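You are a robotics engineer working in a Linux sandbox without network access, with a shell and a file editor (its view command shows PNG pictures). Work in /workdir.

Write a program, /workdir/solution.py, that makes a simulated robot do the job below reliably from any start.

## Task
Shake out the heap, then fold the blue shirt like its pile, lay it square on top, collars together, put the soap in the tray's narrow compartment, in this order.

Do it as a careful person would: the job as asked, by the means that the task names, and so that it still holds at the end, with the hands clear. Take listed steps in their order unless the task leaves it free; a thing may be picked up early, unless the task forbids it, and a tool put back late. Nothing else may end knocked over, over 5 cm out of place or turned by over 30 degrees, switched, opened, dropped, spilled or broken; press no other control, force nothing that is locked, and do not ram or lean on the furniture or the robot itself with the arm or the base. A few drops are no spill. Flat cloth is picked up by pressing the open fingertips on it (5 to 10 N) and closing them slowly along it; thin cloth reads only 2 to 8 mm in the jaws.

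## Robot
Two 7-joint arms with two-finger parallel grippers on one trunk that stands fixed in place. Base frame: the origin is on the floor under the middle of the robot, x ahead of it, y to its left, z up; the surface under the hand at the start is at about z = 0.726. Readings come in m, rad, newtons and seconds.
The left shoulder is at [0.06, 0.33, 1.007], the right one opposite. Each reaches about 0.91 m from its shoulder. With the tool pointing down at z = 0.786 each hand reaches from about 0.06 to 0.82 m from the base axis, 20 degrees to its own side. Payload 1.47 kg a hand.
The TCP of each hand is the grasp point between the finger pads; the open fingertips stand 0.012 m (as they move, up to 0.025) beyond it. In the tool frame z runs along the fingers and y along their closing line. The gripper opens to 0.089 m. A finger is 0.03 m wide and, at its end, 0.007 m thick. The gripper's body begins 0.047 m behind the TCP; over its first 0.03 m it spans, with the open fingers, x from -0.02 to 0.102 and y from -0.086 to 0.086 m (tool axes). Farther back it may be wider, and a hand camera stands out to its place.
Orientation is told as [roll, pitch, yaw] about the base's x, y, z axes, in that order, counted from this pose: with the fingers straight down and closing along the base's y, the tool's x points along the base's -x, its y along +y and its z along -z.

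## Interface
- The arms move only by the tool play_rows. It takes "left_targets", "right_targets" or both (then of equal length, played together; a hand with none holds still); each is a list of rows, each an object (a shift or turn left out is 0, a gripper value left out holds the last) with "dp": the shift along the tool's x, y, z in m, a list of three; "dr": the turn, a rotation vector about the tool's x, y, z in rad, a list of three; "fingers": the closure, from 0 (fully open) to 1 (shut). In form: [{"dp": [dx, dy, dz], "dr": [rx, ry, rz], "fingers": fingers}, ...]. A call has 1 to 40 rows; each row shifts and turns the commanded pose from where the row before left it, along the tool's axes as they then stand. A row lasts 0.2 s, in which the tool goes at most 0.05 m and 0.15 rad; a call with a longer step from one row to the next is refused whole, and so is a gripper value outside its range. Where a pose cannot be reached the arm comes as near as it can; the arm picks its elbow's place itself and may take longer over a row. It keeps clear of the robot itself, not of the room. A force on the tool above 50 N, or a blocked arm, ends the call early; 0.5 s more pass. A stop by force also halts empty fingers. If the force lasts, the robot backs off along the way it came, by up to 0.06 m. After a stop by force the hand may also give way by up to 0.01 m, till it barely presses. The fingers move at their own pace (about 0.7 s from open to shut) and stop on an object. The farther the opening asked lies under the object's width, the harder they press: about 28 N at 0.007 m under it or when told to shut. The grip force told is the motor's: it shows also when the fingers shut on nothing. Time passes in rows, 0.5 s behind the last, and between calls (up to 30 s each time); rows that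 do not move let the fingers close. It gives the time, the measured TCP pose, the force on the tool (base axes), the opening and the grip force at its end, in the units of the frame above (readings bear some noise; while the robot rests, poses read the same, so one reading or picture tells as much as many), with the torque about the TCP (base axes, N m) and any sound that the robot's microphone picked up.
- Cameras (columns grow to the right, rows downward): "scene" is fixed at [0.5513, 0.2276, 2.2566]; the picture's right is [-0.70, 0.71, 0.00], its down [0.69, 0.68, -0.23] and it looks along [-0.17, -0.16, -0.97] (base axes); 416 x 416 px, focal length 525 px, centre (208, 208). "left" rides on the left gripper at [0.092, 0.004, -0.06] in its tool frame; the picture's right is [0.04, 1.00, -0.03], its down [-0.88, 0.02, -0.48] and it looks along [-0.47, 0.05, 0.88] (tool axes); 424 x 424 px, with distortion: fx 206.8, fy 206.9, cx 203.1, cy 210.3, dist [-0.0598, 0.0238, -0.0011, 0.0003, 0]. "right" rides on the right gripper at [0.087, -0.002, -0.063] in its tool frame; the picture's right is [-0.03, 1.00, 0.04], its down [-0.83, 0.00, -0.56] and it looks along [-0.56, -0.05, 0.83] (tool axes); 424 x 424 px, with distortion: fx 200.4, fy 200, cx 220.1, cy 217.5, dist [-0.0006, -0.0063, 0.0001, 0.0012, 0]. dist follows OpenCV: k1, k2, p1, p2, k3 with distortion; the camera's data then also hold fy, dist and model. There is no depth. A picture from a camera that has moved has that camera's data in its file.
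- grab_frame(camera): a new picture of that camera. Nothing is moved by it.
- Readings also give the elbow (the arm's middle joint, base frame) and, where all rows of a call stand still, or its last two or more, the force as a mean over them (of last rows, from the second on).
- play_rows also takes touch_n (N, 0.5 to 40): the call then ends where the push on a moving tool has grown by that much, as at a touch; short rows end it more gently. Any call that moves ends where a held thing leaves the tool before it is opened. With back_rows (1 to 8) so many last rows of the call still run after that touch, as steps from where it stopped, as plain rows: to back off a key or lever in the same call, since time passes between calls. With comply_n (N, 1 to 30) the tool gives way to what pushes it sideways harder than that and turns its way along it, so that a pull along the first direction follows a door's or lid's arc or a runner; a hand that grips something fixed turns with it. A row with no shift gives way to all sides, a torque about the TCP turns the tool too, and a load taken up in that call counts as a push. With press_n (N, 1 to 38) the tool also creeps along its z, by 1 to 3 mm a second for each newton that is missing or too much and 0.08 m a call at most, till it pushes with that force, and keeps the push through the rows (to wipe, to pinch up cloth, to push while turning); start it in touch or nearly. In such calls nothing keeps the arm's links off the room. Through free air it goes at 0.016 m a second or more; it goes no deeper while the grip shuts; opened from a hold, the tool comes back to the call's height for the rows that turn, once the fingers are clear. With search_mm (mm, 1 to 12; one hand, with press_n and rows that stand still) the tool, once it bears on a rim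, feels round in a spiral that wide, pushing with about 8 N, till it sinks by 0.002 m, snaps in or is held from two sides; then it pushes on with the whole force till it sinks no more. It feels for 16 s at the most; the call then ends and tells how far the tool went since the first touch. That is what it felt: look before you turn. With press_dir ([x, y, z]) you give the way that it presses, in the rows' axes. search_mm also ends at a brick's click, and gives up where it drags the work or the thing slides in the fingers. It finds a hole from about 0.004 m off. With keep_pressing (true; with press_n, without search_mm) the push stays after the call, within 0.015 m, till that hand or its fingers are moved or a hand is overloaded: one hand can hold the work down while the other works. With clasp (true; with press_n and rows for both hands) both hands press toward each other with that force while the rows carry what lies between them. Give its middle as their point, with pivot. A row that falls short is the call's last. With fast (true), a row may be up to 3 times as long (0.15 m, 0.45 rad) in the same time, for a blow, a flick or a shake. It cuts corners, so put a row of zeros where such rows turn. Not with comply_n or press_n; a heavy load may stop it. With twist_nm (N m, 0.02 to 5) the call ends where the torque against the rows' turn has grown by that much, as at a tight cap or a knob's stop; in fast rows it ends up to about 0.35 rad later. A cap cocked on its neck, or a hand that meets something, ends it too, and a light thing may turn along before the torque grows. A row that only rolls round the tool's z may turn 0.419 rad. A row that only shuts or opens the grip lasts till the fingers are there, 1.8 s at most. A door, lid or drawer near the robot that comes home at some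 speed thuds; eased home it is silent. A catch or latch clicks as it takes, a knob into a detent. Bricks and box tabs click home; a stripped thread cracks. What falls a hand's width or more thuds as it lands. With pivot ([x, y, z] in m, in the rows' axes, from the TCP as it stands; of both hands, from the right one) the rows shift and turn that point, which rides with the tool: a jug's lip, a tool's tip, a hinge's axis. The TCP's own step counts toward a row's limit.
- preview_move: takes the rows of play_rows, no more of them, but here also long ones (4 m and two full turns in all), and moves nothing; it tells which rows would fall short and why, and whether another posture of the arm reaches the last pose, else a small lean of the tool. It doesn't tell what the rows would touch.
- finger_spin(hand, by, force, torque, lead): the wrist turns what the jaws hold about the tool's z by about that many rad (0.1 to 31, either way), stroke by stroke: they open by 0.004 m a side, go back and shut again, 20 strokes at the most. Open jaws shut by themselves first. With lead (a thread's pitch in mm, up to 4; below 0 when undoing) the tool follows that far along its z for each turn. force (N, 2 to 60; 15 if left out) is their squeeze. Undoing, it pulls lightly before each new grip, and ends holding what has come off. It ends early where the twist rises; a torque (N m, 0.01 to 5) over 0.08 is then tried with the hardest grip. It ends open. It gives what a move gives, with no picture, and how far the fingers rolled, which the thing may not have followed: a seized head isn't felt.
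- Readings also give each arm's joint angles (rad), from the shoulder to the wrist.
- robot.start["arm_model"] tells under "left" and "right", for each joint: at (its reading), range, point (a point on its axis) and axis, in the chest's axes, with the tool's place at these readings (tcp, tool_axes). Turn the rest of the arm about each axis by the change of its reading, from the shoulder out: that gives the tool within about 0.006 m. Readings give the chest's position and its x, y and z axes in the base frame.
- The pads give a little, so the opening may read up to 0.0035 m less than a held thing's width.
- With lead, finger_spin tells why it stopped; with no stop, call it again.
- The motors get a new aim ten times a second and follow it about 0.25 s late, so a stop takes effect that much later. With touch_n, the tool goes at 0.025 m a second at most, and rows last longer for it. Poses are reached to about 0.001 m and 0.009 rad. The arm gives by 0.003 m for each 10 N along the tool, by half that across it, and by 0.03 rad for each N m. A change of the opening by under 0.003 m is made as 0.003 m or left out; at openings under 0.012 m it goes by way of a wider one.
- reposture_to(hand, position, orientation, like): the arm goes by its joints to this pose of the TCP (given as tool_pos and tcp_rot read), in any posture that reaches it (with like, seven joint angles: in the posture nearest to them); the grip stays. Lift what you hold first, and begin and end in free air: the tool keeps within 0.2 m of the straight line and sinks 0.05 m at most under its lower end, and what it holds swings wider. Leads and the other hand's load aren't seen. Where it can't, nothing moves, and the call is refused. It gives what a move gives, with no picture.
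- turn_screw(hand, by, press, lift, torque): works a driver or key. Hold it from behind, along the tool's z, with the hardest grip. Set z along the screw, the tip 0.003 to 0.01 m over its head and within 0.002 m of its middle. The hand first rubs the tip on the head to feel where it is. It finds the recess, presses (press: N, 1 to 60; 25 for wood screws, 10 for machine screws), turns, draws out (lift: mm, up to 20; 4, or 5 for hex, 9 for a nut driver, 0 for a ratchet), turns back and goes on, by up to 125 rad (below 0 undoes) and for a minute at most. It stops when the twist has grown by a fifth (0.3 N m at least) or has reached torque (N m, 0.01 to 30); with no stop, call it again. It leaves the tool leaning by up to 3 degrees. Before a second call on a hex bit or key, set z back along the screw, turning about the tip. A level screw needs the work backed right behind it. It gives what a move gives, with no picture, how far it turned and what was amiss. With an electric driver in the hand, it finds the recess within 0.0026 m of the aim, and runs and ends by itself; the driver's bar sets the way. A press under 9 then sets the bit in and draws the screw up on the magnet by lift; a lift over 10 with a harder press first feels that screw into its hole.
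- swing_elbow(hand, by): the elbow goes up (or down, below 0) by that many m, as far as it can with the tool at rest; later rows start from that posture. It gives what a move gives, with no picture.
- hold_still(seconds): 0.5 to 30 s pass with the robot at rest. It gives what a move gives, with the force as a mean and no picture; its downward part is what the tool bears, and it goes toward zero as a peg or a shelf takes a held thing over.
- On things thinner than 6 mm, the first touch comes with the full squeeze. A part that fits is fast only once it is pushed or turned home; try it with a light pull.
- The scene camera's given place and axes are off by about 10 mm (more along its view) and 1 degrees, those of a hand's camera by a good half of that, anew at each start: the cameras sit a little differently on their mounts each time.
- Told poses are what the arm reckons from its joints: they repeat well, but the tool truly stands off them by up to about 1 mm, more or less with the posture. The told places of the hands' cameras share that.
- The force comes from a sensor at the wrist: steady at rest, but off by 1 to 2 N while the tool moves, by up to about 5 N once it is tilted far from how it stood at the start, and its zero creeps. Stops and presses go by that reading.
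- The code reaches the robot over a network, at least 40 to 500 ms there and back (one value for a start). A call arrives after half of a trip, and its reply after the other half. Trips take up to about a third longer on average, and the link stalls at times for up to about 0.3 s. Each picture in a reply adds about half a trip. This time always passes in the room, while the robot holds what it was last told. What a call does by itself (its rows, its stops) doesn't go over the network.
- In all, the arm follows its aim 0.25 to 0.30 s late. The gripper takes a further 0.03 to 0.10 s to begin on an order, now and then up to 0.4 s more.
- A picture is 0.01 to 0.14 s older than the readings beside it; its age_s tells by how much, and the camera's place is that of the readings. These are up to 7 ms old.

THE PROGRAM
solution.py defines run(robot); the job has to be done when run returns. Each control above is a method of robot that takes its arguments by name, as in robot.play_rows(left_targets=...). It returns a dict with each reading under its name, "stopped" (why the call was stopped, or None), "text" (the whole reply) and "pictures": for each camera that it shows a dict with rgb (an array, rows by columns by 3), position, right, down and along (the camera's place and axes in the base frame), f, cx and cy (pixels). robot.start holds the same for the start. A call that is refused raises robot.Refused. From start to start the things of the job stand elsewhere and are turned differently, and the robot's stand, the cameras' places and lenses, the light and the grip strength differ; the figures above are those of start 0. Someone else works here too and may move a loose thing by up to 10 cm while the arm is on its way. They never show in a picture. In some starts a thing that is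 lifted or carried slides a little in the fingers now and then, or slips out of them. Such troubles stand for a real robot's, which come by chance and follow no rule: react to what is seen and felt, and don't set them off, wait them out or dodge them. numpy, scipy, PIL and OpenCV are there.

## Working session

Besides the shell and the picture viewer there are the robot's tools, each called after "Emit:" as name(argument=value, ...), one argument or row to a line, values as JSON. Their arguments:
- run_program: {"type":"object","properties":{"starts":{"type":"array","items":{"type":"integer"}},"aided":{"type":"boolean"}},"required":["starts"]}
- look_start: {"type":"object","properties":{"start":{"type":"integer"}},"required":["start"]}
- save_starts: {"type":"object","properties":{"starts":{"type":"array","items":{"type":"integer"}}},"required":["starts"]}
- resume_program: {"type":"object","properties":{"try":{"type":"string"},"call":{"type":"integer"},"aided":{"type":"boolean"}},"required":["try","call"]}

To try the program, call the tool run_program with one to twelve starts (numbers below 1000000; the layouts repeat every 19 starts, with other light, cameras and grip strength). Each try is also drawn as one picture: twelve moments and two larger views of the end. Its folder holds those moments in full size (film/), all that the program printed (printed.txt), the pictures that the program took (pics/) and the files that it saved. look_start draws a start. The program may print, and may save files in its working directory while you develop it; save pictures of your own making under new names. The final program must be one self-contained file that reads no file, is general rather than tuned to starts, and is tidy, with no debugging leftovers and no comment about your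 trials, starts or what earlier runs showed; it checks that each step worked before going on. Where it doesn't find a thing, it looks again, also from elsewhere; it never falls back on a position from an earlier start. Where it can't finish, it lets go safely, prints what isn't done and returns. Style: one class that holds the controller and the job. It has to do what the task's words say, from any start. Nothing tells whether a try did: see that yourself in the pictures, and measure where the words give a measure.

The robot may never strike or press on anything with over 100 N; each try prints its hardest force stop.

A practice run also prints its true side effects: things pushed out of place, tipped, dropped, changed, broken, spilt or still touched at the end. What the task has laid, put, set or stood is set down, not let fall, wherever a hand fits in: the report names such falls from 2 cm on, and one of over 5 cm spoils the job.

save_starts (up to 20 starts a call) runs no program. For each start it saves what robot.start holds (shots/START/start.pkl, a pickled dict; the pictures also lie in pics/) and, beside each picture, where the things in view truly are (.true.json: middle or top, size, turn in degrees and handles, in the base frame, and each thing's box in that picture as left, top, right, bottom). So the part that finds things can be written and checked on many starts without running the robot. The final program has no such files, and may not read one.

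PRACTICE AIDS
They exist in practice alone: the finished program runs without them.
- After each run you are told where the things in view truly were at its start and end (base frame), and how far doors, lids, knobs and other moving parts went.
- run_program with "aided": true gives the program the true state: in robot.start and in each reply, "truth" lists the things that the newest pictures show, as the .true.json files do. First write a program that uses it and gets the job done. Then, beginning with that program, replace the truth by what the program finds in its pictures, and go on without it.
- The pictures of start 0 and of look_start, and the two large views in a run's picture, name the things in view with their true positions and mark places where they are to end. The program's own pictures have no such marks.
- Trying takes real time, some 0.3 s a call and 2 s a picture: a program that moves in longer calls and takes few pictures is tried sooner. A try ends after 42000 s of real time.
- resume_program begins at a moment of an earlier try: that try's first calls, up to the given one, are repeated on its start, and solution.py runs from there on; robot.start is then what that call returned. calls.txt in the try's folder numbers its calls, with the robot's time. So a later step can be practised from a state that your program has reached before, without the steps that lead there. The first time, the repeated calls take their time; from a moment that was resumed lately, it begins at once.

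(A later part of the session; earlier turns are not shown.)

```bash
cd /workdir; cat src/a_*.py src/b_*.py src/c_*.py
```

```text
"""Shake out a heaped shirt, fold it like its pile, stack it there, and put the soap in the tray."""
from collections import namedtuple
from contextlib import suppress
from itertools import product, starmap

import cv2
import numpy as np
from scipy import ndimage, optimize
from scipy.spatial.transform import Rotation

HANDS = ("left", "right")
CAMERAS = HANDS + ("scene",)
OTHER = {"left": "right", "right": "left"}
SIDE = {"left": 1, "right": -1}
TOLD_ZERO = np.diag([-1.0, 1.0, -1.0])      # tool axes at a told orientation of zero
CAMERA_AHEAD = np.diag([1.0, -1.0, -1.0])   # tool axes with the fingers down and the camera towards +x
UPPER_ARM, FOREARM = 0.2977, 0.351
WRIST_TO_TIP = (0.076, 0.272)               # along the tool's x and z
TIP_TO_CAMERA = (0.09, 0.0, -0.085)
FINGERTIP = 0.025                           # shut fingertips beyond the TCP
JAWS = 0.089
REACH = 0.909
HALF_BENCH = 0.6
WALL_SIDE = 0.52                            # the left hand keeps to the right of this v
TRAY_RIM, SOAP_TOP, PILE_TOP = 0.017, 0.026, 0.043

# The cut of the shirt: length from the hem, and half width, from the hem's corner to the collar.
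HALF_CUT = np.array([[0, 0.241], [0.392, 0.241], [0.380, 0.292], [0.503, 0.368], [0.668, 0.073], [0.65, 0.025]])
CUT = np.vstack([HALF_CUT, HALF_CUT[::-1] * [1, -1]])
SHOULDER = np.array([0.58, 0.23])
HALF_BODY = np.vstack([np.linspace([0, 0.02], [0, 0.21], 8), np.linspace([0.02, 0.241], [0.36, 0.241], 12), np.linspace([0.602, 0.19], HALF_CUT[4], 5)])
BODY = np.vstack([HALF_BODY, HALF_BODY[::-1] * [1, -1]])      # the rim that shows wherever the sleeves lie
HALF_COLLAR = np.array([[-0.022, 0.008], [-0.02, 0.025], [-0.012, 0.052], [0, 0.076], [-0.019, 0.094], [-0.028, 0.112], [-0.038, 0.132]])
COLLAR = np.vstack([HALF_COLLAR, HALF_COLLAR * [1, -1]])      # the rim round the collar, from the middle between its tips
SHIRT_LENGTH = 0.675

Box = namedtuple("Box", "centre angle size")


class Trouble(Exception):
    """A step did not work."""


def unit(angle):
    return np.stack([np.cos(angle), np.sin(angle)], -1)


def heading(vector):
    vector = np.asarray(vector)
    return np.arctan2(vector[..., 1], vector[..., 0])


def wrap(angle, near=0.0, period=2 * np.pi):
    return (angle - near + period / 2) % period - period / 2 + near


def norm(vector):
    return np.linalg.norm(vector, axis=-1)


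def tool_axes(yaw, lean):
    """Tool turned by yaw about the vertical, then tipped so that its fingers lean along the 2-vector lean."""
    yaw, lean = np.asarray(yaw, float), np.asarray(lean, float)
    zero = np.zeros_like(yaw)
    tip = Rotation.from_rotvec(np.stack([lean[..., 1], -lean[..., 0], zero], -1))
    return tip * Rotation.from_rotvec(np.stack([zero, zero, yaw], -1)) * Rotation.from_matrix(CAMERA_AHEAD)


def as_goal(pose):
    return dict(at=pose[:3], yaw=pose[3], lean=pose[4:])


def project(picture, points):
    """Pixel (column, row) of base-frame points; far outside the picture for those the lens cannot see."""
    rays = np.asarray(points, float) - picture["position"]
    depth = np.maximum(rays @ picture["along"], 1e-3)
    x, y = rays @ picture["right"] / depth, rays @ picture["down"] / depth
    k1, k2, p1, p2, k3 = picture.get("dist", np.zeros(5))
    r2 = np.minimum(x * x + y * y, 3.0)
    gain = 1 + r2 * (k1 + r2 * (k2 + r2 * k3))
    x, y = x * gain + 2 * p1 * x * y + p2 * (r2 + 2 * x * x), y * gain + p1 * (r2 + 2 * y * y) + 2 * p2 * x * y
    pixels = np.stack([picture["cx"] + picture["f"] * x, picture["cy"] + picture.get("fy", picture["f"]) * y], -1)
    return np.where(r2[..., None] < 3.0, pixels - 0.5, -1e3)


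def camera_axes(picture):
    return np.stack([picture["right"], picture["down"], picture["along"]], 1)


def remounted(picture, error):
    """The picture with its camera turned and shifted along its own axes by the six values of error."""
    axes = camera_axes(picture)
    right, down, along = (axes @ Rotation.from_rotvec(error[:3]).as_matrix()).T
    return {**picture, "position": picture["position"] + axes @ error[3:], "right": right, "down": down, "along": along}


def blur(image, sigma):
    return cv2.GaussianBlur(image.astype(np.float32), (0, 0), sigma)


def grown(mask, cells):
    """The mask widened by so many cells, or narrowed if that is below zero."""
    if cells < 0:
        return ~grown(~mask, -cells)
    return cv2.distanceTransform((~mask).astype(np.uint8), cv2.DIST_L2, 5) <= cells


def colour_ratio(image, over, under):
    """Log ratio of two colour channels: it hardly changes with the brightness."""
    image = blur(image, 0.8) + 4
    return np.log(image[..., over] / image[..., under])


def largest_blob(mask, clean=3):
    mask = cv2.morphologyEx(mask.astype(np.uint8), cv2.MORPH_OPEN, np.ones((clean, clean), np.uint8))
    outlines, _ = cv2.findContours(mask, cv2.RETR_EXTERNAL, cv2.CHAIN_APPROX_NONE)
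    blob = np.zeros_like(mask)
    if outlines:
        cv2.drawContours(blob, [max(outlines, key=cv2.contourArea)], 0, 1, -1)
    return blob > 0

def flat_axes(angle):
    """Rows: the direction of this heading, and the one to its left."""
    return unit(angle + np.array([0, np.pi / 2]))


def corners(box):
    return box.centre + np.array([[1, 1], [1, -1], [-1, -1], [-1, 1]]) * box.size / 2 @ flat_axes(box.angle)


def box_around(points, near):
    """Smallest box around points, its length taken along the side nearest to the heading near."""
    angle = wrap(np.radians(cv2.minAreaRect(1000 * points.astype(np.float32))[2]), near, np.pi / 2)
    local = points @ flat_axes(angle).T
    return Box((local.min(0) + local.max(0)) / 2 @ flat_axes(angle), angle, np.ptp(local, axis=0))


def resampled(outline, spacing):
    """Evenly spaced points round a closed outline."""
    outline = np.vstack([outline, outline[:1]])
    run = np.r_[0, np.cumsum(norm(np.diff(outline, axis=0)))]
    return np.stack([np.interp(np.arange(0, run[-1], spacing), run, column) for column in outline.T], -1)


def depth_map(mask, cell):
    """How far each cell lies inside the mask; below zero outside it."""
    inner, outer = (cv2.distanceTransform(part.astype(np.uint8), cv2.DIST_L2, 5) for part in (mask, ~mask))
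    return (inner - outer) * cell


def lattice(*ranges):
    """All combinations of values from these ranges, one to a row."""
    return np.stack(np.meshgrid(*ranges), -1).reshape(-1, len(ranges))


def turned(points, angle):
    c, s = np.cos(angle), np.sin(angle)
    return np.stack([c * points[..., 0] - s * points[..., 1], s * points[..., 0] + c * points[..., 1]], -1)



class ShirtJob:
    """Controller and job. Places are given in the bench frame: u inwards from the bench's near edge,
    v to the left of its middle, h above its top."""

    CELL = 0.002
    MAP_U = np.arange(0.80, -0.12, -CELL)
    MAP_V = np.arange(0.70, -0.76, -CELL)

    def __init__(self, robot):
        self.robot = robot
        self.state = robot.start
        self.shoulder = {h: np.array([0.06, 0.33 * SIDE[h], 1.007]) for h in HANDS}
        self.chance = np.random.default_rng(0)
        self.cells = np.stack(np.meshgrid(self.MAP_U, self.MAP_V, indexing="ij"), -1)
        self.shakes_left = 24
        self.forget()

    def forget(self):
        """Know nothing of the room but that there is a bench ahead."""
        self.origin, self.turn = np.array([0.25, -0.15, 0.726]), 0.0
        self.mount = {camera: np.zeros(6) for camera in CAMERAS}
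        self.tray = self.tray_home = self.pile = self.basket = self.basket_home = self.basket_rim = self.soap_place = None

    # ---------------------------------------------------------------- frames and motion

    def call(self, control, **arguments):
        try:
            reply = getattr(self.robot, control)(**arguments)
        except self.robot.Refused as refusal:
            raise Trouble(str(refusal)) from refusal
        if "left_tool_pos" in reply:
            self.state = reply
        return reply

    def bench_axes(self):
        c, s = np.cos(self.turn), np.sin(self.turn)
        return np.array([[c, -s, 0], [s, c, 0], [0, 0, 1]])

    def to_base(self, points):
        return np.asarray(points, float) @ self.bench_axes().T + self.origin

    def to_bench(self, points):
        return (np.asarray(points, float) - self.origin) @ self.bench_axes()

    def axes(self, hand):
        """Tool axes of a hand in the base frame, as columns."""
        return Rotation.from_euler("xyz", self.state[hand + "_tcp_rot"]).as_matrix() @ TOLD_ZERO

    def place(self, hand):
        """Place of a hand's fingertips."""
        return self.to_bench(self.state[hand + "_tool_pos"] + FINGERTIP * self.axes(hand)[:, 2])

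    def force(self, hand):
        return np.array(self.state[hand + "_wrist_force"]) @ self.bench_axes()

    def holds(self, hand):
        return 0.0008 < self.state[hand + "_gripper_width"] < 0.025

    def holds_soap(self, hand):
        return 0.019 < self.state[hand + "_gripper_width"] < 0.06 and self.state[hand + "_finger_force"] > 5

    def from_shoulder(self, hand, points):
        return np.asarray(points, float) - self.to_bench(self.shoulder[hand])[:np.shape(points)[-1]]

    def outward(self, hand, points):
        """Heading from a hand's shoulder to these places."""
        return heading(self.from_shoulder(hand, points))

    def pose(self, hand):
        """(u, v, h, yaw, lean along u, lean along v) of a hand."""
        axes = self.bench_axes().T @ self.axes(hand)
        flat = norm(axes[:2, 2])
        lean = axes[:2, 2] / max(flat, 1e-9) * np.arctan2(flat, -axes[2, 2])
        camera = CAMERA_AHEAD @ tool_axes(0.0, lean).inv().apply(axes[:, 0])
        place = self.place(hand)
        return np.r_[place, wrap(heading(camera), self.outward(hand, place)), lean]

    def reachable(self, hand, poses):
        """The poses, drawn in to the arm's reach and leaning outwards or inwards as far as that takes."""
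        poses = np.array(poses, float)
        arm = self.from_shoulder(hand, poses[:, :3])
        excess = np.maximum(1 - np.sqrt(REACH ** 2 - arm[:, 2] ** 2) / norm(arm[:, :2]), 0)
        poses[:, :2] -= arm[:, :2] * excess[:, None]
        arm = self.from_shoulder(hand, poses[:, :3])
        length, tool = norm(arm), np.hypot(*WRIST_TO_TIP)
        wrist = np.interp(length, [0.765, 0.919], [0.605, 0.642])
        slack = np.arccos(np.clip((length ** 2 + tool ** 2 - wrist ** 2) / (2 * length * tool), -1, 1))
        least = np.arccos(-arm[:, 2] / norm(arm)) - np.arctan2(*WRIST_TO_TIP) - slack
        room = (norm(arm[:, :2]) - np.interp(arm[:, 2], [0.0, 0.3], [0.18, 0.12])) / tool
        most = np.arcsin(np.minimum(room, 0.9)) + 5 * np.maximum(room - 0.9, 0) - np.arctan2(*WRIST_TO_TIP)
        out = unit(heading(arm))
        lean = (poses[:, 4:] * out).sum(1)
        poses[:, 4:] += out * (np.maximum(np.minimum(lean, most), least) - lean)[:, None]
        return poses

    def move(self, *legs, speed=0.5, **options):
        """Play legs one after the other. A leg maps hands to their goals (at, yaw, lean, gap; each optional)
        and may give its own speed or least number of rows. A goal with a place and no lean is upright.
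        Tells whether the hands got there."""
        hands = [h for h in HANDS if any(h in leg for leg in legs)]
        track = {h: [self.pose(h)] for h in hands}
        gaps = {h: [] for h in hands}
        share = np.linspace(0, 1, 25)
        for leg in legs:
            step = 0.198 * min(leg.get("speed", speed), 0.24 if options else 0.74)
            swing = 0.14 if step < 0.05 else 0.36
            lines, cost = {}, np.full(len(share) - 1, 1e-9)
            for h in hands:
                goal, first = leg.get(h, {}), track[h][-1]
                at = goal.get("at", first[:3])
                last = np.r_[at, goal.get("yaw", first[3]), goal.get("lean", (0, 0) if "at" in goal else first[4:])]
                fit = (lambda poses: self.reachable(h, poses)) if "at" in goal else np.array
                lines[h] = fit(first + share[:, None] * (fit([last])[0] - first))
                lines[h] += (1 - share[:, None]) * (first - lines[h][0])
                axes = tool_axes(lines[h][:, 3], lines[h][:, 4:])
                cost = np.max([cost, (axes[:-1].inv() * axes[1:]).magnitude() / swing,
                               norm(np.diff(lines[h][:, :3] - axes.apply([0, 0, FINGERTIP]), axis=0)) / step], 0)
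            cost = np.r_[0, np.cumsum(cost)]
            marks = np.linspace(0, cost[-1], max(leg.get("rows", 1), int(np.ceil(cost[-1]))) + 1)[1:]
            for h in hands:
                track[h] += list(np.stack([np.interp(marks, cost, column) for column in lines[h].T], -1))
                gaps[h] += [leg.get(h, {}).get("gap")] * len(marks)
        rows = {}
        for h in hands:
            poses = np.array(track[h])
            axes = tool_axes(poses[:, 3], poses[:, 4:])
            shifts = axes[:-1].inv().apply(np.diff(poses[:, :3] - axes.apply([0, 0, FINGERTIP]), axis=0))
            turns = (axes[:-1].inv() * axes[1:]).as_rotvec()
            if norm(shifts).max() > 0.0499 or norm(turns).max() > 0.1499:
                options["fast"] = True
            rows[h] = [{"dp": dp.tolist(), "dr": dr.tolist(), **({} if gap is None else {"fingers": 1 - float(gap) / JAWS})}
                       for dp, dr, gap in zip(shifts, turns, gaps[h])]
        for start in range(0, len(rows[hands[0]]), 40):
            reply = self.call("play_rows", **{h + "_targets": rows[h][start:start + 40] for h in hands}, **options)
            if reply["stopped"] or any(norm(self.place(h) - track[h][:start + 41][-1][:3]) > 0.035 for h in hands):
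                return False
        return True

    def go(self, *legs, **options):
        if not self.move(*legs, **options):
            raise Trouble(self.state["stopped"] or "a hand fell short of its goal")

    def shifted(self, hand, by, **more):
        """A goal that keeps the hand's lean."""
        return dict(at=self.place(hand) + by, lean=self.pose(hand)[4:], **more)

    def arm_line(self, hand, pose):
        """Shoulder, elbow, wrist and fingertips at a pose, with the elbow straight above the line to the wrist."""
        shoulder = self.to_bench(self.shoulder[hand])
        wrist = pose[:3] - tool_axes(pose[3], pose[4:]).apply([WRIST_TO_TIP[0], 0, WRIST_TO_TIP[1]])
        arm = wrist - shoulder
        slope = np.arcsin(arm[2] / norm(arm)) + np.arccos(np.clip((arm @ arm + UPPER_ARM ** 2 - FOREARM ** 2) / (2 * UPPER_ARM * norm(arm)), -1, 1))
        return np.array([shoulder, shoulder + UPPER_ARM * np.r_[np.cos(slope) * unit(heading(arm)), np.sin(slope)], wrist, pose[:3]])

    def reposture(self, hand, pose):
        """Go to a pose by the joints, ending with the elbow straight above the line to the wrist."""
        shoulder, elbow, wrist, _ = self.arm_line(hand, pose)
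        out = heading(wrist - shoulder)
        lift = np.arctan2((elbow - shoulder)[:2] @ unit(out), (elbow - shoulder)[2]) - 0.177
        bend = np.arccos(np.clip((elbow - shoulder) @ (wrist - elbow) / UPPER_ARM / norm(wrist - elbow), -1, 1)) + 0.4
        like = [-SIDE[hand] * (out + self.turn), lift, 0, bend, 0, np.pi - pose[4:] @ unit(out) - lift - bend, SIDE[hand] * wrap(pose[3] - out)]
        axes = self.bench_axes() @ tool_axes(pose[3], pose[4:]).as_matrix()
        self.call("reposture_to", hand=hand, position=(self.to_base(pose[:3]) - FINGERTIP * axes[:, 2]).tolist(), like=[float(q) for q in like],
                  orientation=Rotation.from_matrix(axes @ TOLD_ZERO).as_euler("xyz").tolist())

    def travel(self, goals):
        """Take empty hands through free air to their goals by the joints, which keeps the elbows up."""
        for hands in (list(goals), list(goals)[::-1]):
            try:
                for h in hands:
                    pose = self.reachable(h, [[*goals[h]["at"], goals[h]["yaw"], *goals[h].get("lean", (0, 0))]])[0]
                    if norm(pose - self.pose(h)) > 0.03:
                        self.reposture(h, pose)
                return
            except Trouble:
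                pass
        self.go(goals)

    def straighten(self, hand):
        """Bring back an elbow that has wandered sideways; the hand has to be in free air."""
        joints = self.state[hand + "_joint angles"]
        if max(abs(joints[2]), abs(joints[4])) > (0.3 if self.to_bench(self.shoulder[hand])[1] > WALL_SIDE - 0.11 else 0.7):
            self.reposture(hand, self.pose(hand))

    def farthest(self, hand, v, height, spare=0.015):
        """The greatest u that a hand reaches at this v and height."""
        shoulder = self.to_bench(self.shoulder[hand])
        return shoulder[0] + np.sqrt(max((REACH - spare) ** 2 - (v - shoulder[1]) ** 2 - (height - shoulder[2]) ** 2, 0))

    def level_grip(self, hand, at, yaw, **more):
        """A goal near this yaw with both fingertips equally high, leaning only as far as the reach demands."""
        out = self.outward(hand, at)
        lean = self.reachable(hand, [[*at, 0, 0, 0]])[0, 4:] @ unit(out)
        if abs(lean) > 0.03:
            play = np.interp(abs(lean), [0.3, 0.8], [0.7, 0.2])
            yaw = np.clip(wrap(yaw, out, np.pi), out - play, out + play)
            lean /= np.cos(yaw - out)
        return dict(at=np.add(at, [0, 0, 0.015 * abs(np.sin(lean))]), yaw=yaw, lean=lean * unit(yaw), **more)

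    # ---------------------------------------------------------------- cameras

    def picture(self, camera):
        return remounted(self.call("grab_frame", camera=camera)["pictures"][camera], self.mount[camera])

    def view_pose(self, hand, eye, target, yaw=None):
        """The pose that has a hand's camera at eye, with the target in the middle of what the fingers leave free."""
        yaw = self.outward(hand, target) if yaw is None else yaw
        lean = (np.arctan2(np.subtract(target, eye[:2]) @ unit(yaw), eye[2]) + 0.33) * unit(yaw)
        return self.reachable(hand, [[*(eye - tool_axes(yaw, lean).apply(TIP_TO_CAMERA)), yaw, *lean]])[0]

    def pose_above(self, hand, target, height):
        arm = self.from_shoulder(hand, target)
        back = norm(arm) - np.clip(norm(arm) - 0.2 * height, 0.38, 0.72)
        return self.view_pose(hand, np.r_[target - back * unit(heading(arm)), height], target)

    def rest_pose(self, hand):
        """At rest the left hand watches the free part of the bench and the right one the tray."""
        if hand == "left":
            return self.view_pose(hand, np.array([0.12, 0.17, 0.68]), [0.29, 0.17], 0.0)
        return self.pose_above(hand, self.tray.centre if self.tray else np.array([0.29, -0.4]), 0.66)

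    def rest(self, *hands):
        self.travel({h: as_goal(self.rest_pose(h)) for h in hands or HANDS})

    def look_at(self, hand, target, height):
        self.travel({hand: as_goal(self.pose_above(hand, target, height))})
        return self.picture(hand)

    def top_view(self, picture, height=0.003):
        """The picture laid on the map of the bench at this height, and which cells it covers."""
        coarse = cv2.resize(self.cells, None, fx=0.2, fy=0.2, interpolation=cv2.INTER_AREA)
        pixels = project(picture, self.to_base(np.dstack([coarse, np.full(coarse.shape[:2], height)])))
        pixels = cv2.resize(pixels.astype(np.float32), self.cells.shape[1::-1], interpolation=cv2.INTER_LINEAR)
        seen = ((pixels > 1) & (pixels < len(picture["rgb"]) - 2)).all(-1)
        return cv2.remap(np.ascontiguousarray(picture["rgb"]), pixels, None, cv2.INTER_LINEAR), seen

    def bench_grain(self, picture):
        """The mottling of the bench top in a picture, and where that top is bare."""
        view, seen = self.top_view(picture, 0.0)
        u, v = self.cells[..., 0], self.cells[..., 1]
        area = seen & (u > 0.02) & (u < 0.75) & (v > -0.6) & (v < 0.45)
        grey = np.log(view.sum(-1) + 12.0)
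        bare = area.copy()
        for tone, spread in ((colour_ratio(view, 2, 0), 0.22), (grey, 0.6)):
            bare &= np.abs(blur(tone, 2) - np.median(tone[area & (np.abs(v) < 0.3)])) < spread
        return np.tanh((blur(grey, 1.8) - blur(grey, 8)) / 0.04), bare

    def calibrate(self, shots):
        """Find how the cameras sit on their mounts, and the bench's height, from patches of the bench top
        that two pictures share."""
        half, search = 20, 18
        grains = [self.bench_grain(picture) for _, picture in shots]
        pairs, places = [], []
        for a, (grain_a, bare_a) in enumerate(grains):
            for b, (grain_b, bare_b) in enumerate(grains[:a]):
                shared = grown(bare_a & bare_b, -half)
                for row, column in np.argwhere(shared[40:-40:16, 40:-40:16]) * 16 + 40:
                    around = lambda image, r: image[row - r:row + r + 1, column - r:column + r + 1]
                    match = cv2.matchTemplate(around(grain_b, half + search), around(grain_a, half), cv2.TM_CCOEFF_NORMED)
                    i, j = np.unravel_index(match.argmax(), match.shape)
                    if match[i, j] > 0.55 and 0 < min(i, j) and max(i, j) < 2 * search and (match > 0.85 * match[i, j]).sum() < 40:
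                        peak = [(line[2] - line[0]) / (4 * line[1] - 2 * line[0] - 2 * line[2] + 1e-9)
                                for line in (match[i - 1:i + 2, j], match[i, j - 1:j + 2])]
                        at = self.cells[row, column]
                        pairs.append((a, b))
                        places.append([[*at, 0], [*(at - (np.array([i, j]) + peak - search) * self.CELL), 0]])
        if len(pairs) < 40:
            raise Trouble("the bench top is not seen well enough")
        pairs, places = np.array(pairs), self.to_base(places)
        axes = np.array([camera_axes(picture) for _, picture in shots])[pairs]
        eyes = np.array([picture["position"] for _, picture in shots])[pairs]
        cameras = np.array([CAMERAS.index(camera) for camera, _ in shots])[pairs]
        rays = np.einsum("nkji,nkj->nki", axes, places - eyes)
        doubt = np.r_[np.repeat([0.012, 0.005, 0.012, 0.005, 0.02, 0.015], 3), 0.015]

        def misfit(scaled):
            errors = (scaled * doubt)[:-1].reshape(-1, 6)
            turned = np.einsum("nkij,nkj->nki", axes @ Rotation.from_rotvec(errors[:, :3]).as_matrix()[cameras], rays)
            moved = eyes + np.einsum("nkij,nkj->nki", axes, errors[cameras, 3:])
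            hits = moved + turned * (self.origin[2] + scaled[-1] * doubt[-1] - moved[..., 2:]) / turned[..., 2:]
            return (hits[:, 0] - hits[:, 1])[:, :2]

        scaled = np.zeros(len(doubt))
        for tolerance in (0.03, 0.01, 0.005, 0.003, 0.002, 0.0015):
            weight = 1 / (1 + (norm(misfit(scaled)) / tolerance) ** 2)[:, None] / tolerance
            scaled = optimize.least_squares(lambda x: np.r_[(misfit(x) * weight).ravel(), x], scaled, max_nfev=4).x
        self.mount = dict(zip(CAMERAS, (scaled * doubt)[:-1].reshape(-1, 6)))
        self.origin[2] += scaled[-1] * doubt[-1]
```

```bash
cd /workdir; cat src/d_*.py src/e_*.py
```

```text
    # ---------------------------------------------------------------- finding the rigid things

    def sample(self, image, points):
        """Values of a map at places on the bench."""
        index = (self.cells[0, 0] - points) / self.CELL
        return ndimage.map_coordinates(image.astype(np.float32), np.moveaxis(index, -1, 0), order=1, mode="nearest")

    def inside(self, box, margin=0.0):
        return (np.abs((self.cells - box.centre) @ flat_axes(box.angle).T) < box.size / 2 + margin).all(-1)

    def tints(self, picture, height):
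        """Maps of how much bluer and how much greener than the bench top things are."""
        view, seen = self.top_view(picture, height)
        blue, green = colour_ratio(view, 2, 0), colour_ratio(view, 1, 0)
        u, v = self.cells[..., 0], self.cells[..., 1]
        bench = seen & (u > 0) & (u < 0.75) & (np.abs(v) < 0.55) & (blue > -0.7) & (blue < 0.25) & (view.max(-1) < 220)
        if not bench.any():
            raise Trouble("the bench is not in view")
        return [(tint - np.median(tint[bench])) * seen for tint in (blue, green)]

    def find_tray(self, picture, near):
        """The tray's box. Once its size is known, it is placed by its narrow compartment, which no shirt hides."""
        blue, green = self.tints(picture, TRAY_RIM)
        orange = -np.max([blue + green, 2.5 * blue, 5 * green], 0)
        orange = orange > np.clip(0.45 * np.percentile(orange, 99.3), 0.35, 0.7)
        orange &= grown(largest_blob(grown(orange, 12) | (blue > 0.4) & grown(orange, 60)), 2)
        orange &= grown(grown(orange, -2), 6)
        if orange.sum() < 1500:
            return None
        seen = box_around(self.cells[orange], near)
        if not self.tray_home:
            return seen if 1.35 < seen.size[0] / seen.size[1] < 1.75 and 0.25 < seen.size[1] < 0.38 else None
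        missing = self.tray_home.size - seen.size
        if abs(missing[1]) > 0.03 or missing[0] < -0.03:
            return None
        return Box(seen.centre + missing[0] / 2 * unit(seen.angle), seen.angle, self.tray_home.size)

    def find_pile(self, picture, tray, height=0.04):
        blue, _ = self.tints(picture, height)
        pile = largest_blob((blue > 0.15) & self.inside(tray, 0.01), 7)
        return box_around(self.cells[pile], tray.angle) if pile.sum() * self.CELL ** 2 > 0.07 else None

    def find_soap(self, picture):
        blue, green = self.tints(picture, SOAP_TOP)
        green = blur(np.minimum(green - 0.6 * blue, green), 1.5) * (np.abs(self.cells[..., 1]) < 0.6) * (self.cells[..., 0] > -0.04)
        soap = green > max(0.12, 0.4 * green.max())
        soap = largest_blob(grown(grown(soap, 4), -4), 5)
        if not 0.001 < soap.sum() * self.CELL ** 2 < 0.008:
            return None
        box = box_around(self.cells[soap], 0.0)
        return box if box.size[0] > box.size[1] else box_around(self.cells[soap], np.pi / 2)

    def lines_in(self, pictures, height, feature):
        """Map of the lines that the pictures agree on at this height."""
        total, count = 0.0, 0.3
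        for picture in pictures:
            view, seen = self.top_view(picture, height)
            seen = grown(seen, -5)
            total, count = total + np.tanh(feature(np.log(view + 8.0))) * seen, count + seen
        return total / count

    def find_bench(self, pictures, tray):
        """Put the bench frame, which is roughly right already, on the bench's near and right edges."""
        def edge(axis, offsets, stretch, angles):
            steps = self.lines_in(pictures, 0.0, lambda view: norm(np.gradient(blur(view, 1.5), axis=axis)) / 0.06)
            grid = np.stack(np.meshgrid(offsets, stretch, indexing="ij")[::1 - 2 * axis], -1)
            score = np.array([np.percentile(self.sample(steps, grid @ flat_axes(a)), [15, 30, 50], axis=1).mean(0) for a in angles])
            best = score.max(0)
            row = np.nonzero((best == ndimage.maximum_filter1d(best, 11)) & (best >= (0.6, 1)[axis] * best.max()))[0][-1]
            return offsets[row], angles[score[:, row].argmax()]

        near, angle = edge(0, np.arange(-0.08, 0.06, 0.002), np.arange(-0.2, 0.35, 0.01), np.arange(-0.15, 0.15, 0.004))
        side = (corners(tray) @ flat_axes(angle)[1]).min()
        right, _ = edge(1, side - np.arange(0.006, 0.09, 0.002), near + np.arange(0.02, 0.78, 0.01), [angle])
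        self.shift_frame(np.array([near, right + HALF_BENCH]) @ flat_axes(angle), angle)

    def shift_frame(self, origin, angle):
        self.origin = self.to_base([*origin, 0])
        self.turn += angle

    def find_basket(self, pictures, near, heights):
        """The basket's rim, a thin bright line, within 0.1 m of a place: its box and its height."""
        offsets = np.arange(-0.28, 0.28, 0.003)
        grid = np.stack(np.meshgrid(offsets, offsets, indexing="ij"), -1)
        best = (0.2, None, None)
        for height in heights:
            rim = self.lines_in(pictures, height, lambda view: (blur(view, 1) - blur(view, 3)).mean(-1) / 0.06)
            for angle in np.arange(-0.7, 0.7, 0.02):
                turned = self.sample(rim, near + grid @ flat_axes(angle))
                sides = []
                for lines, run, halves in ((turned, 55, range(40, 60)), (turned.T, 75, range(31, 46))):
                    lines = ndimage.uniform_filter1d(lines, run, axis=1, mode="constant")
                    pairs = np.array([np.roll(lines, k // 2, 0) + np.roll(lines, -k // 2, 0) for k in range(2 * halves[0], 2 * halves[-1])])
                    sides.append((pairs.max(0), pairs.argmax(0) + 2 * halves[0]))
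                score = (sides[0][0] + sides[1][0].T) / 4 * (np.abs(grid) < 0.11).all(-1)
                i, j = np.unravel_index(score.argmax(), score.shape)
                if score[i, j] > best[0]:
                    size = 0.003 * np.array([sides[0][1][i, j], sides[1][1][j, i]])
                    best = (score[i, j], Box(near + grid[i, j] @ flat_axes(angle), angle, size), height)
        return best[1:]

    # ---------------------------------------------------------------- finding the shirt

    def lookup(self, image, points):
        """Values of a map in the cells nearest to these places."""
        index = ((self.cells[0, 0] - points) / self.CELL + 0.5).astype(int)
        return image[index[..., 0].clip(0, image.shape[0] - 1), index[..., 1].clip(0, image.shape[1] - 1)]

    def drawn(self, outline):
        mask = np.zeros(self.cells.shape[:2], np.uint8)
        return cv2.fillPoly(mask, [np.round((self.cells[0, 0] - outline) / self.CELL).astype(np.int32)[:, ::-1].copy()], 1) > 0

    def outline(self, mask, spacing):
        columns, rows = max(cv2.findContours(mask.astype(np.uint8), cv2.RETR_EXTERNAL, cv2.CHAIN_APPROX_NONE)[0], key=len)[:, 0].T
        return resampled(self.cells[rows, columns][::3], spacing)

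    def match_cut(self, cloth):
        """Lay the shirt's cut on the cloth, doubled over where the cloth's near edge is. Gives the pose of the cut
        (the middle of its hem and its heading), where that edge is, and how much stays unexplained."""
        cut, depth = depth_map(self.drawn(CUT), self.CELL), depth_map(cloth, self.CELL)
        crease = np.percentile(np.where(cloth, self.cells[..., 0], 1).min(0)[cloth.any(0)], 40)
        rim, inner = self.outline(cloth, 0.02), self.cells[::22, ::22][cloth[::22, ::22]]
        rim = rim[rim[:, 0] > crease + 0.03]
        weight = np.minimum(rim[:, 0] - crease, 0.25)
        seen = np.vstack([rim, inner])
        seen = np.stack([seen, seen * [-1, 1] + [2 * crease, 0]])[:, None]
        pattern = self.cells[::26, ::26][cut[::26, ::26] > 0]

        def misfit(poses):
            covered = self.lookup(cut, turned(seen - poses[:, None, :2], -poses[:, 2:])).max(0)
            laid = turned(pattern, poses[:, 2:]) + poses[:, None, :2]
            laid[..., 0] = crease + np.abs(laid[..., 0] - crease)
            off = np.abs(covered[:, :len(rim)])
            return (off / (off + 0.015) @ weight / weight.sum() + (-covered[:, len(rim):] / 0.03).clip(0, 1).mean(1)
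                    + (-self.lookup(depth, laid) / 0.05).clip(0, 1).mean(1))

        grid = lattice(crease + np.arange(0, 0.42, 0.04), inner[:, 1].mean() + np.arange(-0.12, 0.13, 0.04), np.arange(0, 2 * np.pi, 0.13))
        from_middle = lambda poses: poses - np.c_[0.35 * unit(poses[:, 2]), np.zeros(len(poses))]
        cost = misfit(from_middle(grid))
        for keep, spread in zip((150, 100, 60, 40, 30, 20, 12, 8, 6, 4), 0.02 * 0.78 ** np.arange(10)):
            trials = grid[np.argsort(cost)[:keep], None] + self.chance.normal(size=(keep, 14, 3)) * [1, 1, 3] * spread * (np.arange(14) > 0)[:, None]
            cost = misfit(from_middle(trials.reshape(-1, 3))).reshape(keep, -1)
            grid, cost = trials[np.arange(keep), cost.argmin(1)], cost.min(1)
        return from_middle(grid)[cost.argmin()], crease, cost.min()

    def fit_outline(self, cloth, outline, pose):
        """Shift and turn an outline from a pose till it lies on the cloth's rim: its pose, and how far off each point stays."""
        depth = depth_map(cloth, self.CELL)
        off = lambda pose: self.sample(depth, pose[:2] + turned(outline, pose[2]))
        for tolerance in (0.05, 0.008):
            pose = optimize.least_squares(off, pose, loss="soft_l1", f_scale=tolerance, x_scale=[1, 1, 3],
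                                          jac=lambda pose: optimize.approx_fprime(pose, off, 0.002)).x
        return pose, off(pose)

    def extent(self, cloth, axis, at):
        """From where to where the cloth reaches along an axis of the bench, at this value of the other one."""
        places = self.cells[cloth & (np.abs(self.cells[..., 1 - axis] - at) < 0.008)]
        if not len(places):
            raise Trouble("the shirt is not where it was laid")
        return np.array([places[:, axis].min(), places[:, axis].max()])

    def find_cloth(self, picture, height=0.005):
        """Map of the loose shirt in a picture."""
        blue, _ = self.tints(picture, height)
        pile = corners(self.pile)
        eye = self.to_bench(picture["position"])
        pile = np.vstack([pile, eye[:2] + (pile - eye[:2]) * eye[2] / (eye[2] - PILE_TOP)]).astype(np.float32)
        free = ~grown(self.drawn(cv2.convexHull(pile)[:, 0]), 5) & (self.cells[..., 0] > -0.02) & (np.abs(self.cells[..., 1]) < HALF_BENCH + 0.01)
        return largest_blob((blue > max(0.25, 0.5 * np.percentile(blue[free], 98))) & free, 5)

    def locate_shirt(self):
        """Map of the loose shirt from the first camera that sees enough of it on the bench; else an empty one."""
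        for camera in CAMERAS:
            cloth = self.find_cloth(self.picture(camera))
            if (grown(cloth, -12) & self.bare_bench()).any():
                return cloth
        return np.zeros_like(cloth)

    def find_collar(self, cloth, near, search):
        """The pose of the collar on the cloth's rim, within so much of a pose."""
        poses = near + lattice(*[np.linspace(-search, search, 61)] * 2, np.arange(-0.4, 0.41, 0.05))
        rims = poses[:, None, :2] + turned(COLLAR, poses[:, 2:])
        cost = np.abs(self.lookup(depth_map(cloth, self.CELL), rims)).clip(0, 0.015) + ~self.lookup(cloth, rims - 0.02 * unit(poses[:, 2:]))
        return poses[cost.sum(1).argmin()]

    def neckline(self, picture, collar, height, search):
        """How plainly (0 to 1) the deep neckline of the front shows near the collar's pose: the edge of its band, and the seam beside that."""
        view, _ = self.top_view(picture, height)
        cloth = grown(self.tints(picture, height)[0] > 0.25, -3)
        slope = np.stack(np.gradient(-blur(np.log(view.sum(-1) + 10.0), 0.8)), -1) * cloth[..., None]
        slope -= blur(slope, 2)
        slope /= np.hypot(norm(slope), 0.006)[..., None]
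        t = np.linspace(-0.85, 0.85, 30)
        places = collar[:2] + lattice(*[np.arange(-search, search + 0.001, 0.002)] * 2)[:, None]
        best = 0.0
        for depth, width, skew in product((0.072, 0.079, 0.086), (0.068, 0.074, 0.08), (-0.1, 0, 0.1)):
            arc = turned(np.stack([depth * (np.abs(t) ** 2.3 - 1), width * t], -1), collar[2] + skew)
            out = unit(heading(np.gradient(arc, axis=0)) + np.pi / 2)
            edge, before_seam, after_seam = ((self.lookup(slope, places + arc + by * out) * out).sum(-1) ** 3 for by in (0, 0.0183, 0.0237))
            best = max(best, (0.44 * edge + 0.28 * (after_seam - before_seam)).mean(1).max())
        return best

    def front_shows(self, pose):
        """Look from close by at the collar of the shirt that lies at this pose: how plainly its front shows."""
        collar = pose + np.r_[SHIRT_LENGTH * unit(pose[2]), 0]
        picture = self.look_at("left" if np.sin(pose[2]) > 0 else "right", collar[:2] - 0.08 * unit(pose[2]), 0.3)
        return self.neckline(picture, self.find_collar(self.tints(picture, 0.005)[0] > 0.3, collar, 0.12), 0.005, 0.01)

    def hold_near(self, cloth, point, inset=0.02):
        """The place nearest to a point that lies far enough inside the cloth for a pinch."""
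        places = self.cells[(depth_map(cloth, self.CELL) > inset) & self.bare_bench()]
        if not len(places):
            raise Trouble("no part of the shirt lies where it can be pinched")
        return places[norm(places - np.asarray(point)[..., None, :]).argmin(-1)]

    def bare_bench(self):
        """Where the fingers can press on the bench itself."""
        return (self.cells[..., 0] > 0.012) & (self.cells[..., 1] < WALL_SIDE + 0.015) & ~self.inside(self.tray, 0.042) & ~self.inside(self.basket, 0.04)

    def can_pinch(self, grips):
        """Whether the hands reach these places together."""
        lines = []
        for hand, place in grips.items():
            if not 0.2 < norm(self.from_shoulder(hand, place)) < 0.85:
                return False
            goal = self.level_grip(hand, [*place, 0], self.outward(hand, place))
            line = self.arm_line(hand, np.r_[goal["at"], goal["yaw"], goal["lean"]])
            camera = goal["at"] + tool_axes(goal["yaw"], goal["lean"]).apply(TIP_TO_CAMERA)
            lines.append(np.vstack([np.linspace(line[:-1], line[1:], 8).reshape(-1, 3), camera, goal["at"] + [0, 0, 0.1]]))
        return len(lines) < 2 or norm(lines[0][:, None] - lines[1]).min() > 0.15

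    def best_grips(self, cloth, pose, crease):
        """The two single-layer places on the cloth's rim that come nearest to a corner of the hem and the shoulder
        of the same side: the grips, their distance in the cut, and how far they are from those two."""
        rim = resampled(CUT, 0.012)
        laid = turned(rim, pose[2]) + pose[:2]
        twin = turned(laid * [-1, 1] + [2 * crease, 0] - pose[:2], -pose[2])
        laid[:, 0] = crease + np.abs(laid[:, 0] - crease)
        near = laid[:, 0] < crease + 0.05
        single = (self.lookup(depth_map(self.drawn(CUT), self.CELL), twin) < -0.012) | near
        places = np.where(near[:, None], self.hold_near(cloth, laid, 0.012), self.hold_near(cloth, laid))
        doubt = 2 * np.abs(self.lookup(depth_map(cloth, self.CELL), laid)) + ~single
        cost = np.min([(1.5 * norm(rim - HALF_CUT[0] * side) + doubt)[:, None] + norm(rim - SHOULDER * side) + doubt
                       for side in np.array([[1, 1], [1, -1]])], 0) + 0.3 * np.outer(near, near) + (norm(rim[:, None] - rim) < 0.46)
        for hem, shoulder in np.transpose(np.unravel_index(np.argsort(cost, axis=None)[:(cost < 0.45).sum()], cost.shape)):
            pair = sorted(places[[hem, shoulder]], key=lambda place: -place[1])
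            for grips in (dict(zip(HANDS, pair)), dict(zip(HANDS, pair[::-1]))):
                if self.can_pinch(grips):
                    return grips, norm(rim[hem] - rim[shoulder]) - 0.04, cost[hem, shoulder]
        return None, None, None

    def loose_end(self, cloth):
        """Which hand pinches a corner that sticks out of tangled cloth, where and how high. A shirt that is
        not on the bench is felt for on the pile."""
        if not cloth.any():
            return "right", self.pile.centre, PILE_TOP + 0.006
        rim = self.outline(cloth, 0.01)
        places = self.hold_near(cloth, rim)
        bluntness = self.lookup(blur(cloth, 18), rim) + 0.1 * (rim[:, 0] < 0.1) + 0.02 * self.chance.normal(size=len(rim))
        stretch = np.array([norm(self.from_shoulder(h, places)) for h in HANDS])
        for index in np.argsort(bluntness + (stretch.min(0) - 0.6).clip(0, 0.1)):
            hand = HANDS[stretch[:, index].argmin()]
            if self.can_pinch({hand: places[index]}):
                return hand, places[index], 0.003
        raise Trouble("the shirt is out of reach")
```

```bash
cd /workdir; cat src/f_*.py
```

```text
    # ---------------------------------------------------------------- the survey

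    def survey(self):
        """Look round with both hands, calibrate the cameras, and find the bench, the tray and the basket."""
        self.forget()
        shots = [(camera, self.robot.start["pictures"][camera]) for camera in CAMERAS]
        for target in ([0.32, -0.3], [0.25, -0.45], [0.25, -0.15], [0.45, -0.35]):
            self.reposture("right", self.pose_above("right", target + 0.02 * self.chance.normal(size=2), 0.66))
            self.tray = self.find_tray(self.picture("right"), 0.0)
            if self.tray:
                break
        else:
            raise Trouble("the tray is not found")
        self.shift_frame(self.tray.centre - [0.045 + self.tray.size[0] / 2, -0.4] @ flat_axes(self.tray.angle), self.tray.angle)
        self.tray = self.tray._replace(centre=np.array([0.29, -0.4]))
        views = {"left": [self.rest_pose("left"), self.view_pose("left", [0.27, 0.1, 0.48], [0.3, 0.05], -0.9),
                          self.view_pose("left", [0.28, 0.33, 0.5], [0.36, 0.36], 0.3), self.pose_above("left", np.array([0.36, 0.44]), 0.62)],
                 "right": [self.view_pose("right", [0.28, -0.45, 0.46], [0.3, -0.48], -0.9), self.view_pose("right", [0.24, -0.18, 0.5], [0.33, -0.1], 0.6),
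                           self.pose_above("right", np.array([0.4, -0.3]), 0.55), self.rest_pose("right")]}
        for step in range(4):
            for h in HANDS[::-1]:
                self.reposture(h, views[h][step])
            shots += [(h, self.picture(h)) for h in HANDS]
        shots.append(("scene", self.picture("scene")))
        self.calibrate(shots)
        left, right = ([remounted(picture, self.mount[h]) for camera, picture in shots[3:] if camera == h] for h in HANDS)
        self.find_bench(left + right, self.find_tray(right[-1], 0.0) or self.tray)
        self.locate_tray()
        self.tray_home = self.tray
        self.basket, self.basket_rim = self.find_basket(left, np.array([0.39, 0.45]), np.arange(0.07, 0.105, 0.008))
        if not self.basket:
            raise Trouble("the basket is not found")
        self.basket_home = self.basket
        self.rest()

    def locate_tray(self):
        """Look for the tray and its pile where the tray should be, then round about."""
        for offset in ([0, 0], [0.06, 0.08], [0.06, -0.08], [-0.06, 0]):
            picture = self.look_at("right", self.tray.centre + offset, 0.66)
            tray = self.find_tray(picture, self.tray.angle)
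            pile = tray and self.find_pile(picture, tray)
            if pile:
                self.tray, self.pile = tray, pile
                return
        raise Trouble("the tray with the pile is not found")

    # ---------------------------------------------------------------- basket, tray and soap

    def move_basket(self, corner, angle):
        """Slide the basket by its right wall till its near right corner is at this place."""
        def grip(corner, angle, lift=0.0, **more):
            at = [*(corner + 0.075 * unit(angle)), self.basket_rim - 0.028 + lift]
            return {"left": dict(at=at, yaw=angle, lean=0.6 * unit(angle), **more)}

        start = corners(self.basket)[2], self.basket.angle
        self.travel(grip(*start, 0.1))
        self.go(grip(*start, 0.035, gap=0.05), speed=0.2)
        self.go(grip(*start), touch_n=8)
        self.move({"left": dict(gap=0)})
        if not self.holds("left"):
            raise Trouble("the basket's wall is not in the jaws")
        self.move(grip(corner, angle, 0.002), speed=0.15)
        pose = self.pose("left")
        self.basket = Box(pose[:2] + (self.basket.size / 2 - [0.075, 0]) @ flat_axes(pose[3]), pose[3], self.basket.size)
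        self.move({"left": dict(gap=0.04)})
        self.go({"left": self.shifted("left", [-0.03, 0, 0.1])}, {"left": dict(gap=JAWS)})

    def put_basket(self, corner, angle):
        for _ in range(4):
            pictures = [self.look_at("left", self.basket.centre - [0, side], 0.55) for side in (0.14, 0.03)]
            self.basket = self.find_basket(pictures, self.basket.centre, [self.basket_rim])[0] or self.basket
            if norm(corners(self.basket)[2] - corner) < 0.02 and abs(self.basket.angle - angle) < 0.1:
                return
            try:
                self.move_basket(corner, angle)
            except Trouble:
                self.let_go()
        raise Trouble("the basket does not go to its place")

    def basket_aside(self, far):
        """Put the basket along the bench's left edge: out of the shirt's way, or where the hand can reach into it."""
        v = HALF_BENCH - 0.02 - self.basket_home.size[1]
        self.put_basket(np.array([min(self.farthest("left", v, 0.055, 0.005) - 0.075, 0.55) if far else 0.28, v]), 0.0)

    def turn_tray(self, centre, angle):
        """Straddle the rim at the narrow compartment with the open jaws, and turn the tray as with a wrench. The hold, the
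        hand's lean and the tray's path are chosen to keep the wrist away from the shoulder and the camera off the pile."""
        tray, way, share = self.tray, np.sign(angle - self.tray.angle), np.linspace(0, 1, 21)
        angles, leans = tray.angle + share * (angle - tray.angle), np.linspace(-0.12, 0.12, 13)[:, None]

        def plan(flip, aside, bulge):
            middles = tray.centre + np.outer(share, centre - tray.centre) + np.outer(np.sin(np.pi * share), [bulge * np.ptp(angles), 0])
            rims, yaws = middles + turned(np.array([0.003 - tray.size[0] / 2, aside]), angles), angles - 0.33 * way + flip
            room = norm(self.from_shoulder("right", rims - WRIST_TO_TIP[1] * leans[..., None] * unit(yaws)))
            cramp = 200 * (0.33 - room).clip(0) ** 2 + 5 * (leans - (0 if flip else 0.1)) ** 2
            twist = np.abs(yaws - 0.3 * way * (share == 0) - self.outward("right", rims)).max()
            return cramp.min(0).max() + 4 * max(twist - 2.4, 0) ** 2 + abs(aside) + bulge, middles, rims, yaws, leans[cramp.argmin(0), 0]

        _, middles, rims, yaws, leans = min(starmap(plan, product((0, np.pi, -np.pi), (0, 0.035, -0.035, 0.07, -0.07), (0.04, 0.07, 0.1))), key=lambda p: p[0])

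        def straddle(step, height, slack=0.0):
            yaw = yaws[step] - way * slack
            return {"right": dict(at=[*rims[step], height], yaw=yaw, lean=leans[step] * unit(yaw), gap=JAWS)}

        self.travel(straddle(0, 0.15, 0.3))
        self.go(straddle(0, 0.02, 0.3), speed=0.2)
        self.move(straddle(0, -0.012, 0.3), touch_n=4, speed=0.015)
        height = self.place("right")[2] + 0.002
        if height > 0.006:
            raise Trouble("a finger stands on the tray's rim")
        self.move(*[straddle(step, height) for step in range(len(share))], speed=0.15)
        done = norm(rims - self.place("right")[:2]).argmin()
        self.tray = Box(middles[done], angles[done], tray.size)
        self.move({"right": dict(yaw=self.pose("right")[3] - way * 0.25)}, speed=0.15)
        self.go({"right": self.shifted("right", [0, 0, 0.15])})

    def put_tray(self, centre, angle):
        for _ in range(4):
            self.locate_tray()
            if abs(self.tray.angle - angle) < 0.12 and norm(self.tray.centre - centre) < 0.03:
                return
            try:
                if abs(self.tray.angle - angle) < 0.3:
                    self.turn_tray((centre + self.tray.centre) / 2, angle - np.copysign(0.5, angle))
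                self.turn_tray(centre, angle)
            except Trouble:
                self.let_go()
        raise Trouble("the tray does not go to its place")

    def locate_soap(self, hand):
        """Find the soap from close above; if it is not where it was, search the bench from higher up."""
        for target, height in [(self.soap_place, 0.3), (self.soap_place, 0.55), ([0.2, 0.35 * SIDE[hand]], 0.6), ([0.25, 0.05], 0.6)]:
            soap = self.find_soap(self.look_at(hand, np.array(target), height))
            if soap and (height > 0.3 or norm(soap.centre - target) > 0.05):
                soap = self.find_soap(self.look_at(hand, soap.centre, 0.3))
            if soap:
                self.soap_place = soap.centre
                return soap
        raise Trouble("the soap is not found")

    def carry_soap(self, hand, route, height, yaw=0.0, tilt=0.0):
        """Take the soap across its width, carry it along a route at this height, set it down at the end, and see that
        it lies there. The fingers lean to their left by tilt."""
        def over(place, height, yaw=yaw, **more):
            goal = self.level_grip(hand, [*place, height], yaw, **more)
            return {hand: {**goal, "lean": goal["lean"] + tilt * unit(yaw + np.pi / 2)}}

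        def check_grip():
            if not self.holds_soap(hand):
                raise Trouble("the soap is not in the jaws")

        soap, target = self.locate_soap(hand), np.array(route[-1])
        grip = lambda height: over(soap.centre, height, wrap(soap.angle, -0.7, np.pi), gap=0.072)
        self.travel(grip(0.15))
        self.go(grip(0.035), speed=0.2)
        self.go(grip(0.01), touch_n=6)
        self.move({hand: dict(gap=0.015)})
        check_grip()
        self.go({hand: self.shifted(hand, [0, 0, height - 0.01])}, *[over(place, height) for place in route], over(target, 0.032), speed=0.24)
        check_grip()
        self.move(over(target, 0.006), touch_n=3)
        self.soap_place = target
        self.move({hand: dict(gap=self.state[hand + "_gripper_width"] + 0.012)})
        self.move({hand: self.shifted(hand, [0, 0, 0.14])}, {hand: dict(gap=JAWS)}, speed=0.2)
        if (np.abs(flat_axes(yaw) @ (self.locate_soap(hand).centre - target)) > [0.035, 0.013]).any():
            raise Trouble("the soap does not lie where it was set")

    def feel_bench(self, place):
        """Take the bench's height from a touch on a bare place."""
        touch = lambda height: {"left": self.level_grip("left", [*place, height], 0.0, gap=0.012)}
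        self.travel(touch(0.12))
        self.go(touch(0.012), speed=0.2)
        if not self.move(touch(-0.012), touch_n=4, speed=0.01):
            self.origin[2] += np.clip(self.place("left")[2] - touch(0)["left"]["at"][2], -0.008, 0.008)
        self.move(touch(0.15), {"left": dict(gap=JAWS)})

    def clear_bench(self):
        """Make room for the shirt: the soap waits in the basket, and the basket at the back."""
        self.soap_place = np.array([0.12, 0.42])
        self.basket_aside(far=False)
        self.persist(lambda: self.carry_soap("left", [self.basket.centre - [0.04, 0]], 0.12))
        self.basket_aside(far=True)
        self.feel_bench([0.2, 0.42])
        self.rest()

    def tray_back(self):
        self.put_tray(self.tray_home.centre, self.tray_home.angle)

    def basket_back(self):
        self.put_basket(corners(self.basket_home)[2], self.basket_home.angle)
        self.rest()

    def store_soap(self):
        """Pass the soap from the basket to the right hand by way of the bench. That hand brings it along the narrow
        compartment, leaning away from the pile."""
        self.basket_aside(far=False)
        self.soap_place = self.basket.centre - [0.04, 0]
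        self.persist(lambda: self.carry_soap("left", [[0.19, self.to_bench([0.06, 0, 0])[1]]], 0.12))
        self.travel({"left": as_goal(self.pose_above("left", self.basket.centre, 0.55))})
        self.locate_tray()
        route = self.tray.centre + np.array([[0.039 - self.tray.size[0] / 2, side] for side in (0.24, -0.07)]) @ flat_axes(self.tray.angle)
        self.persist(lambda: self.carry_soap("right", route, 0.048, self.tray.angle - np.pi / 2, 0.15))
        self.rest("right")
```

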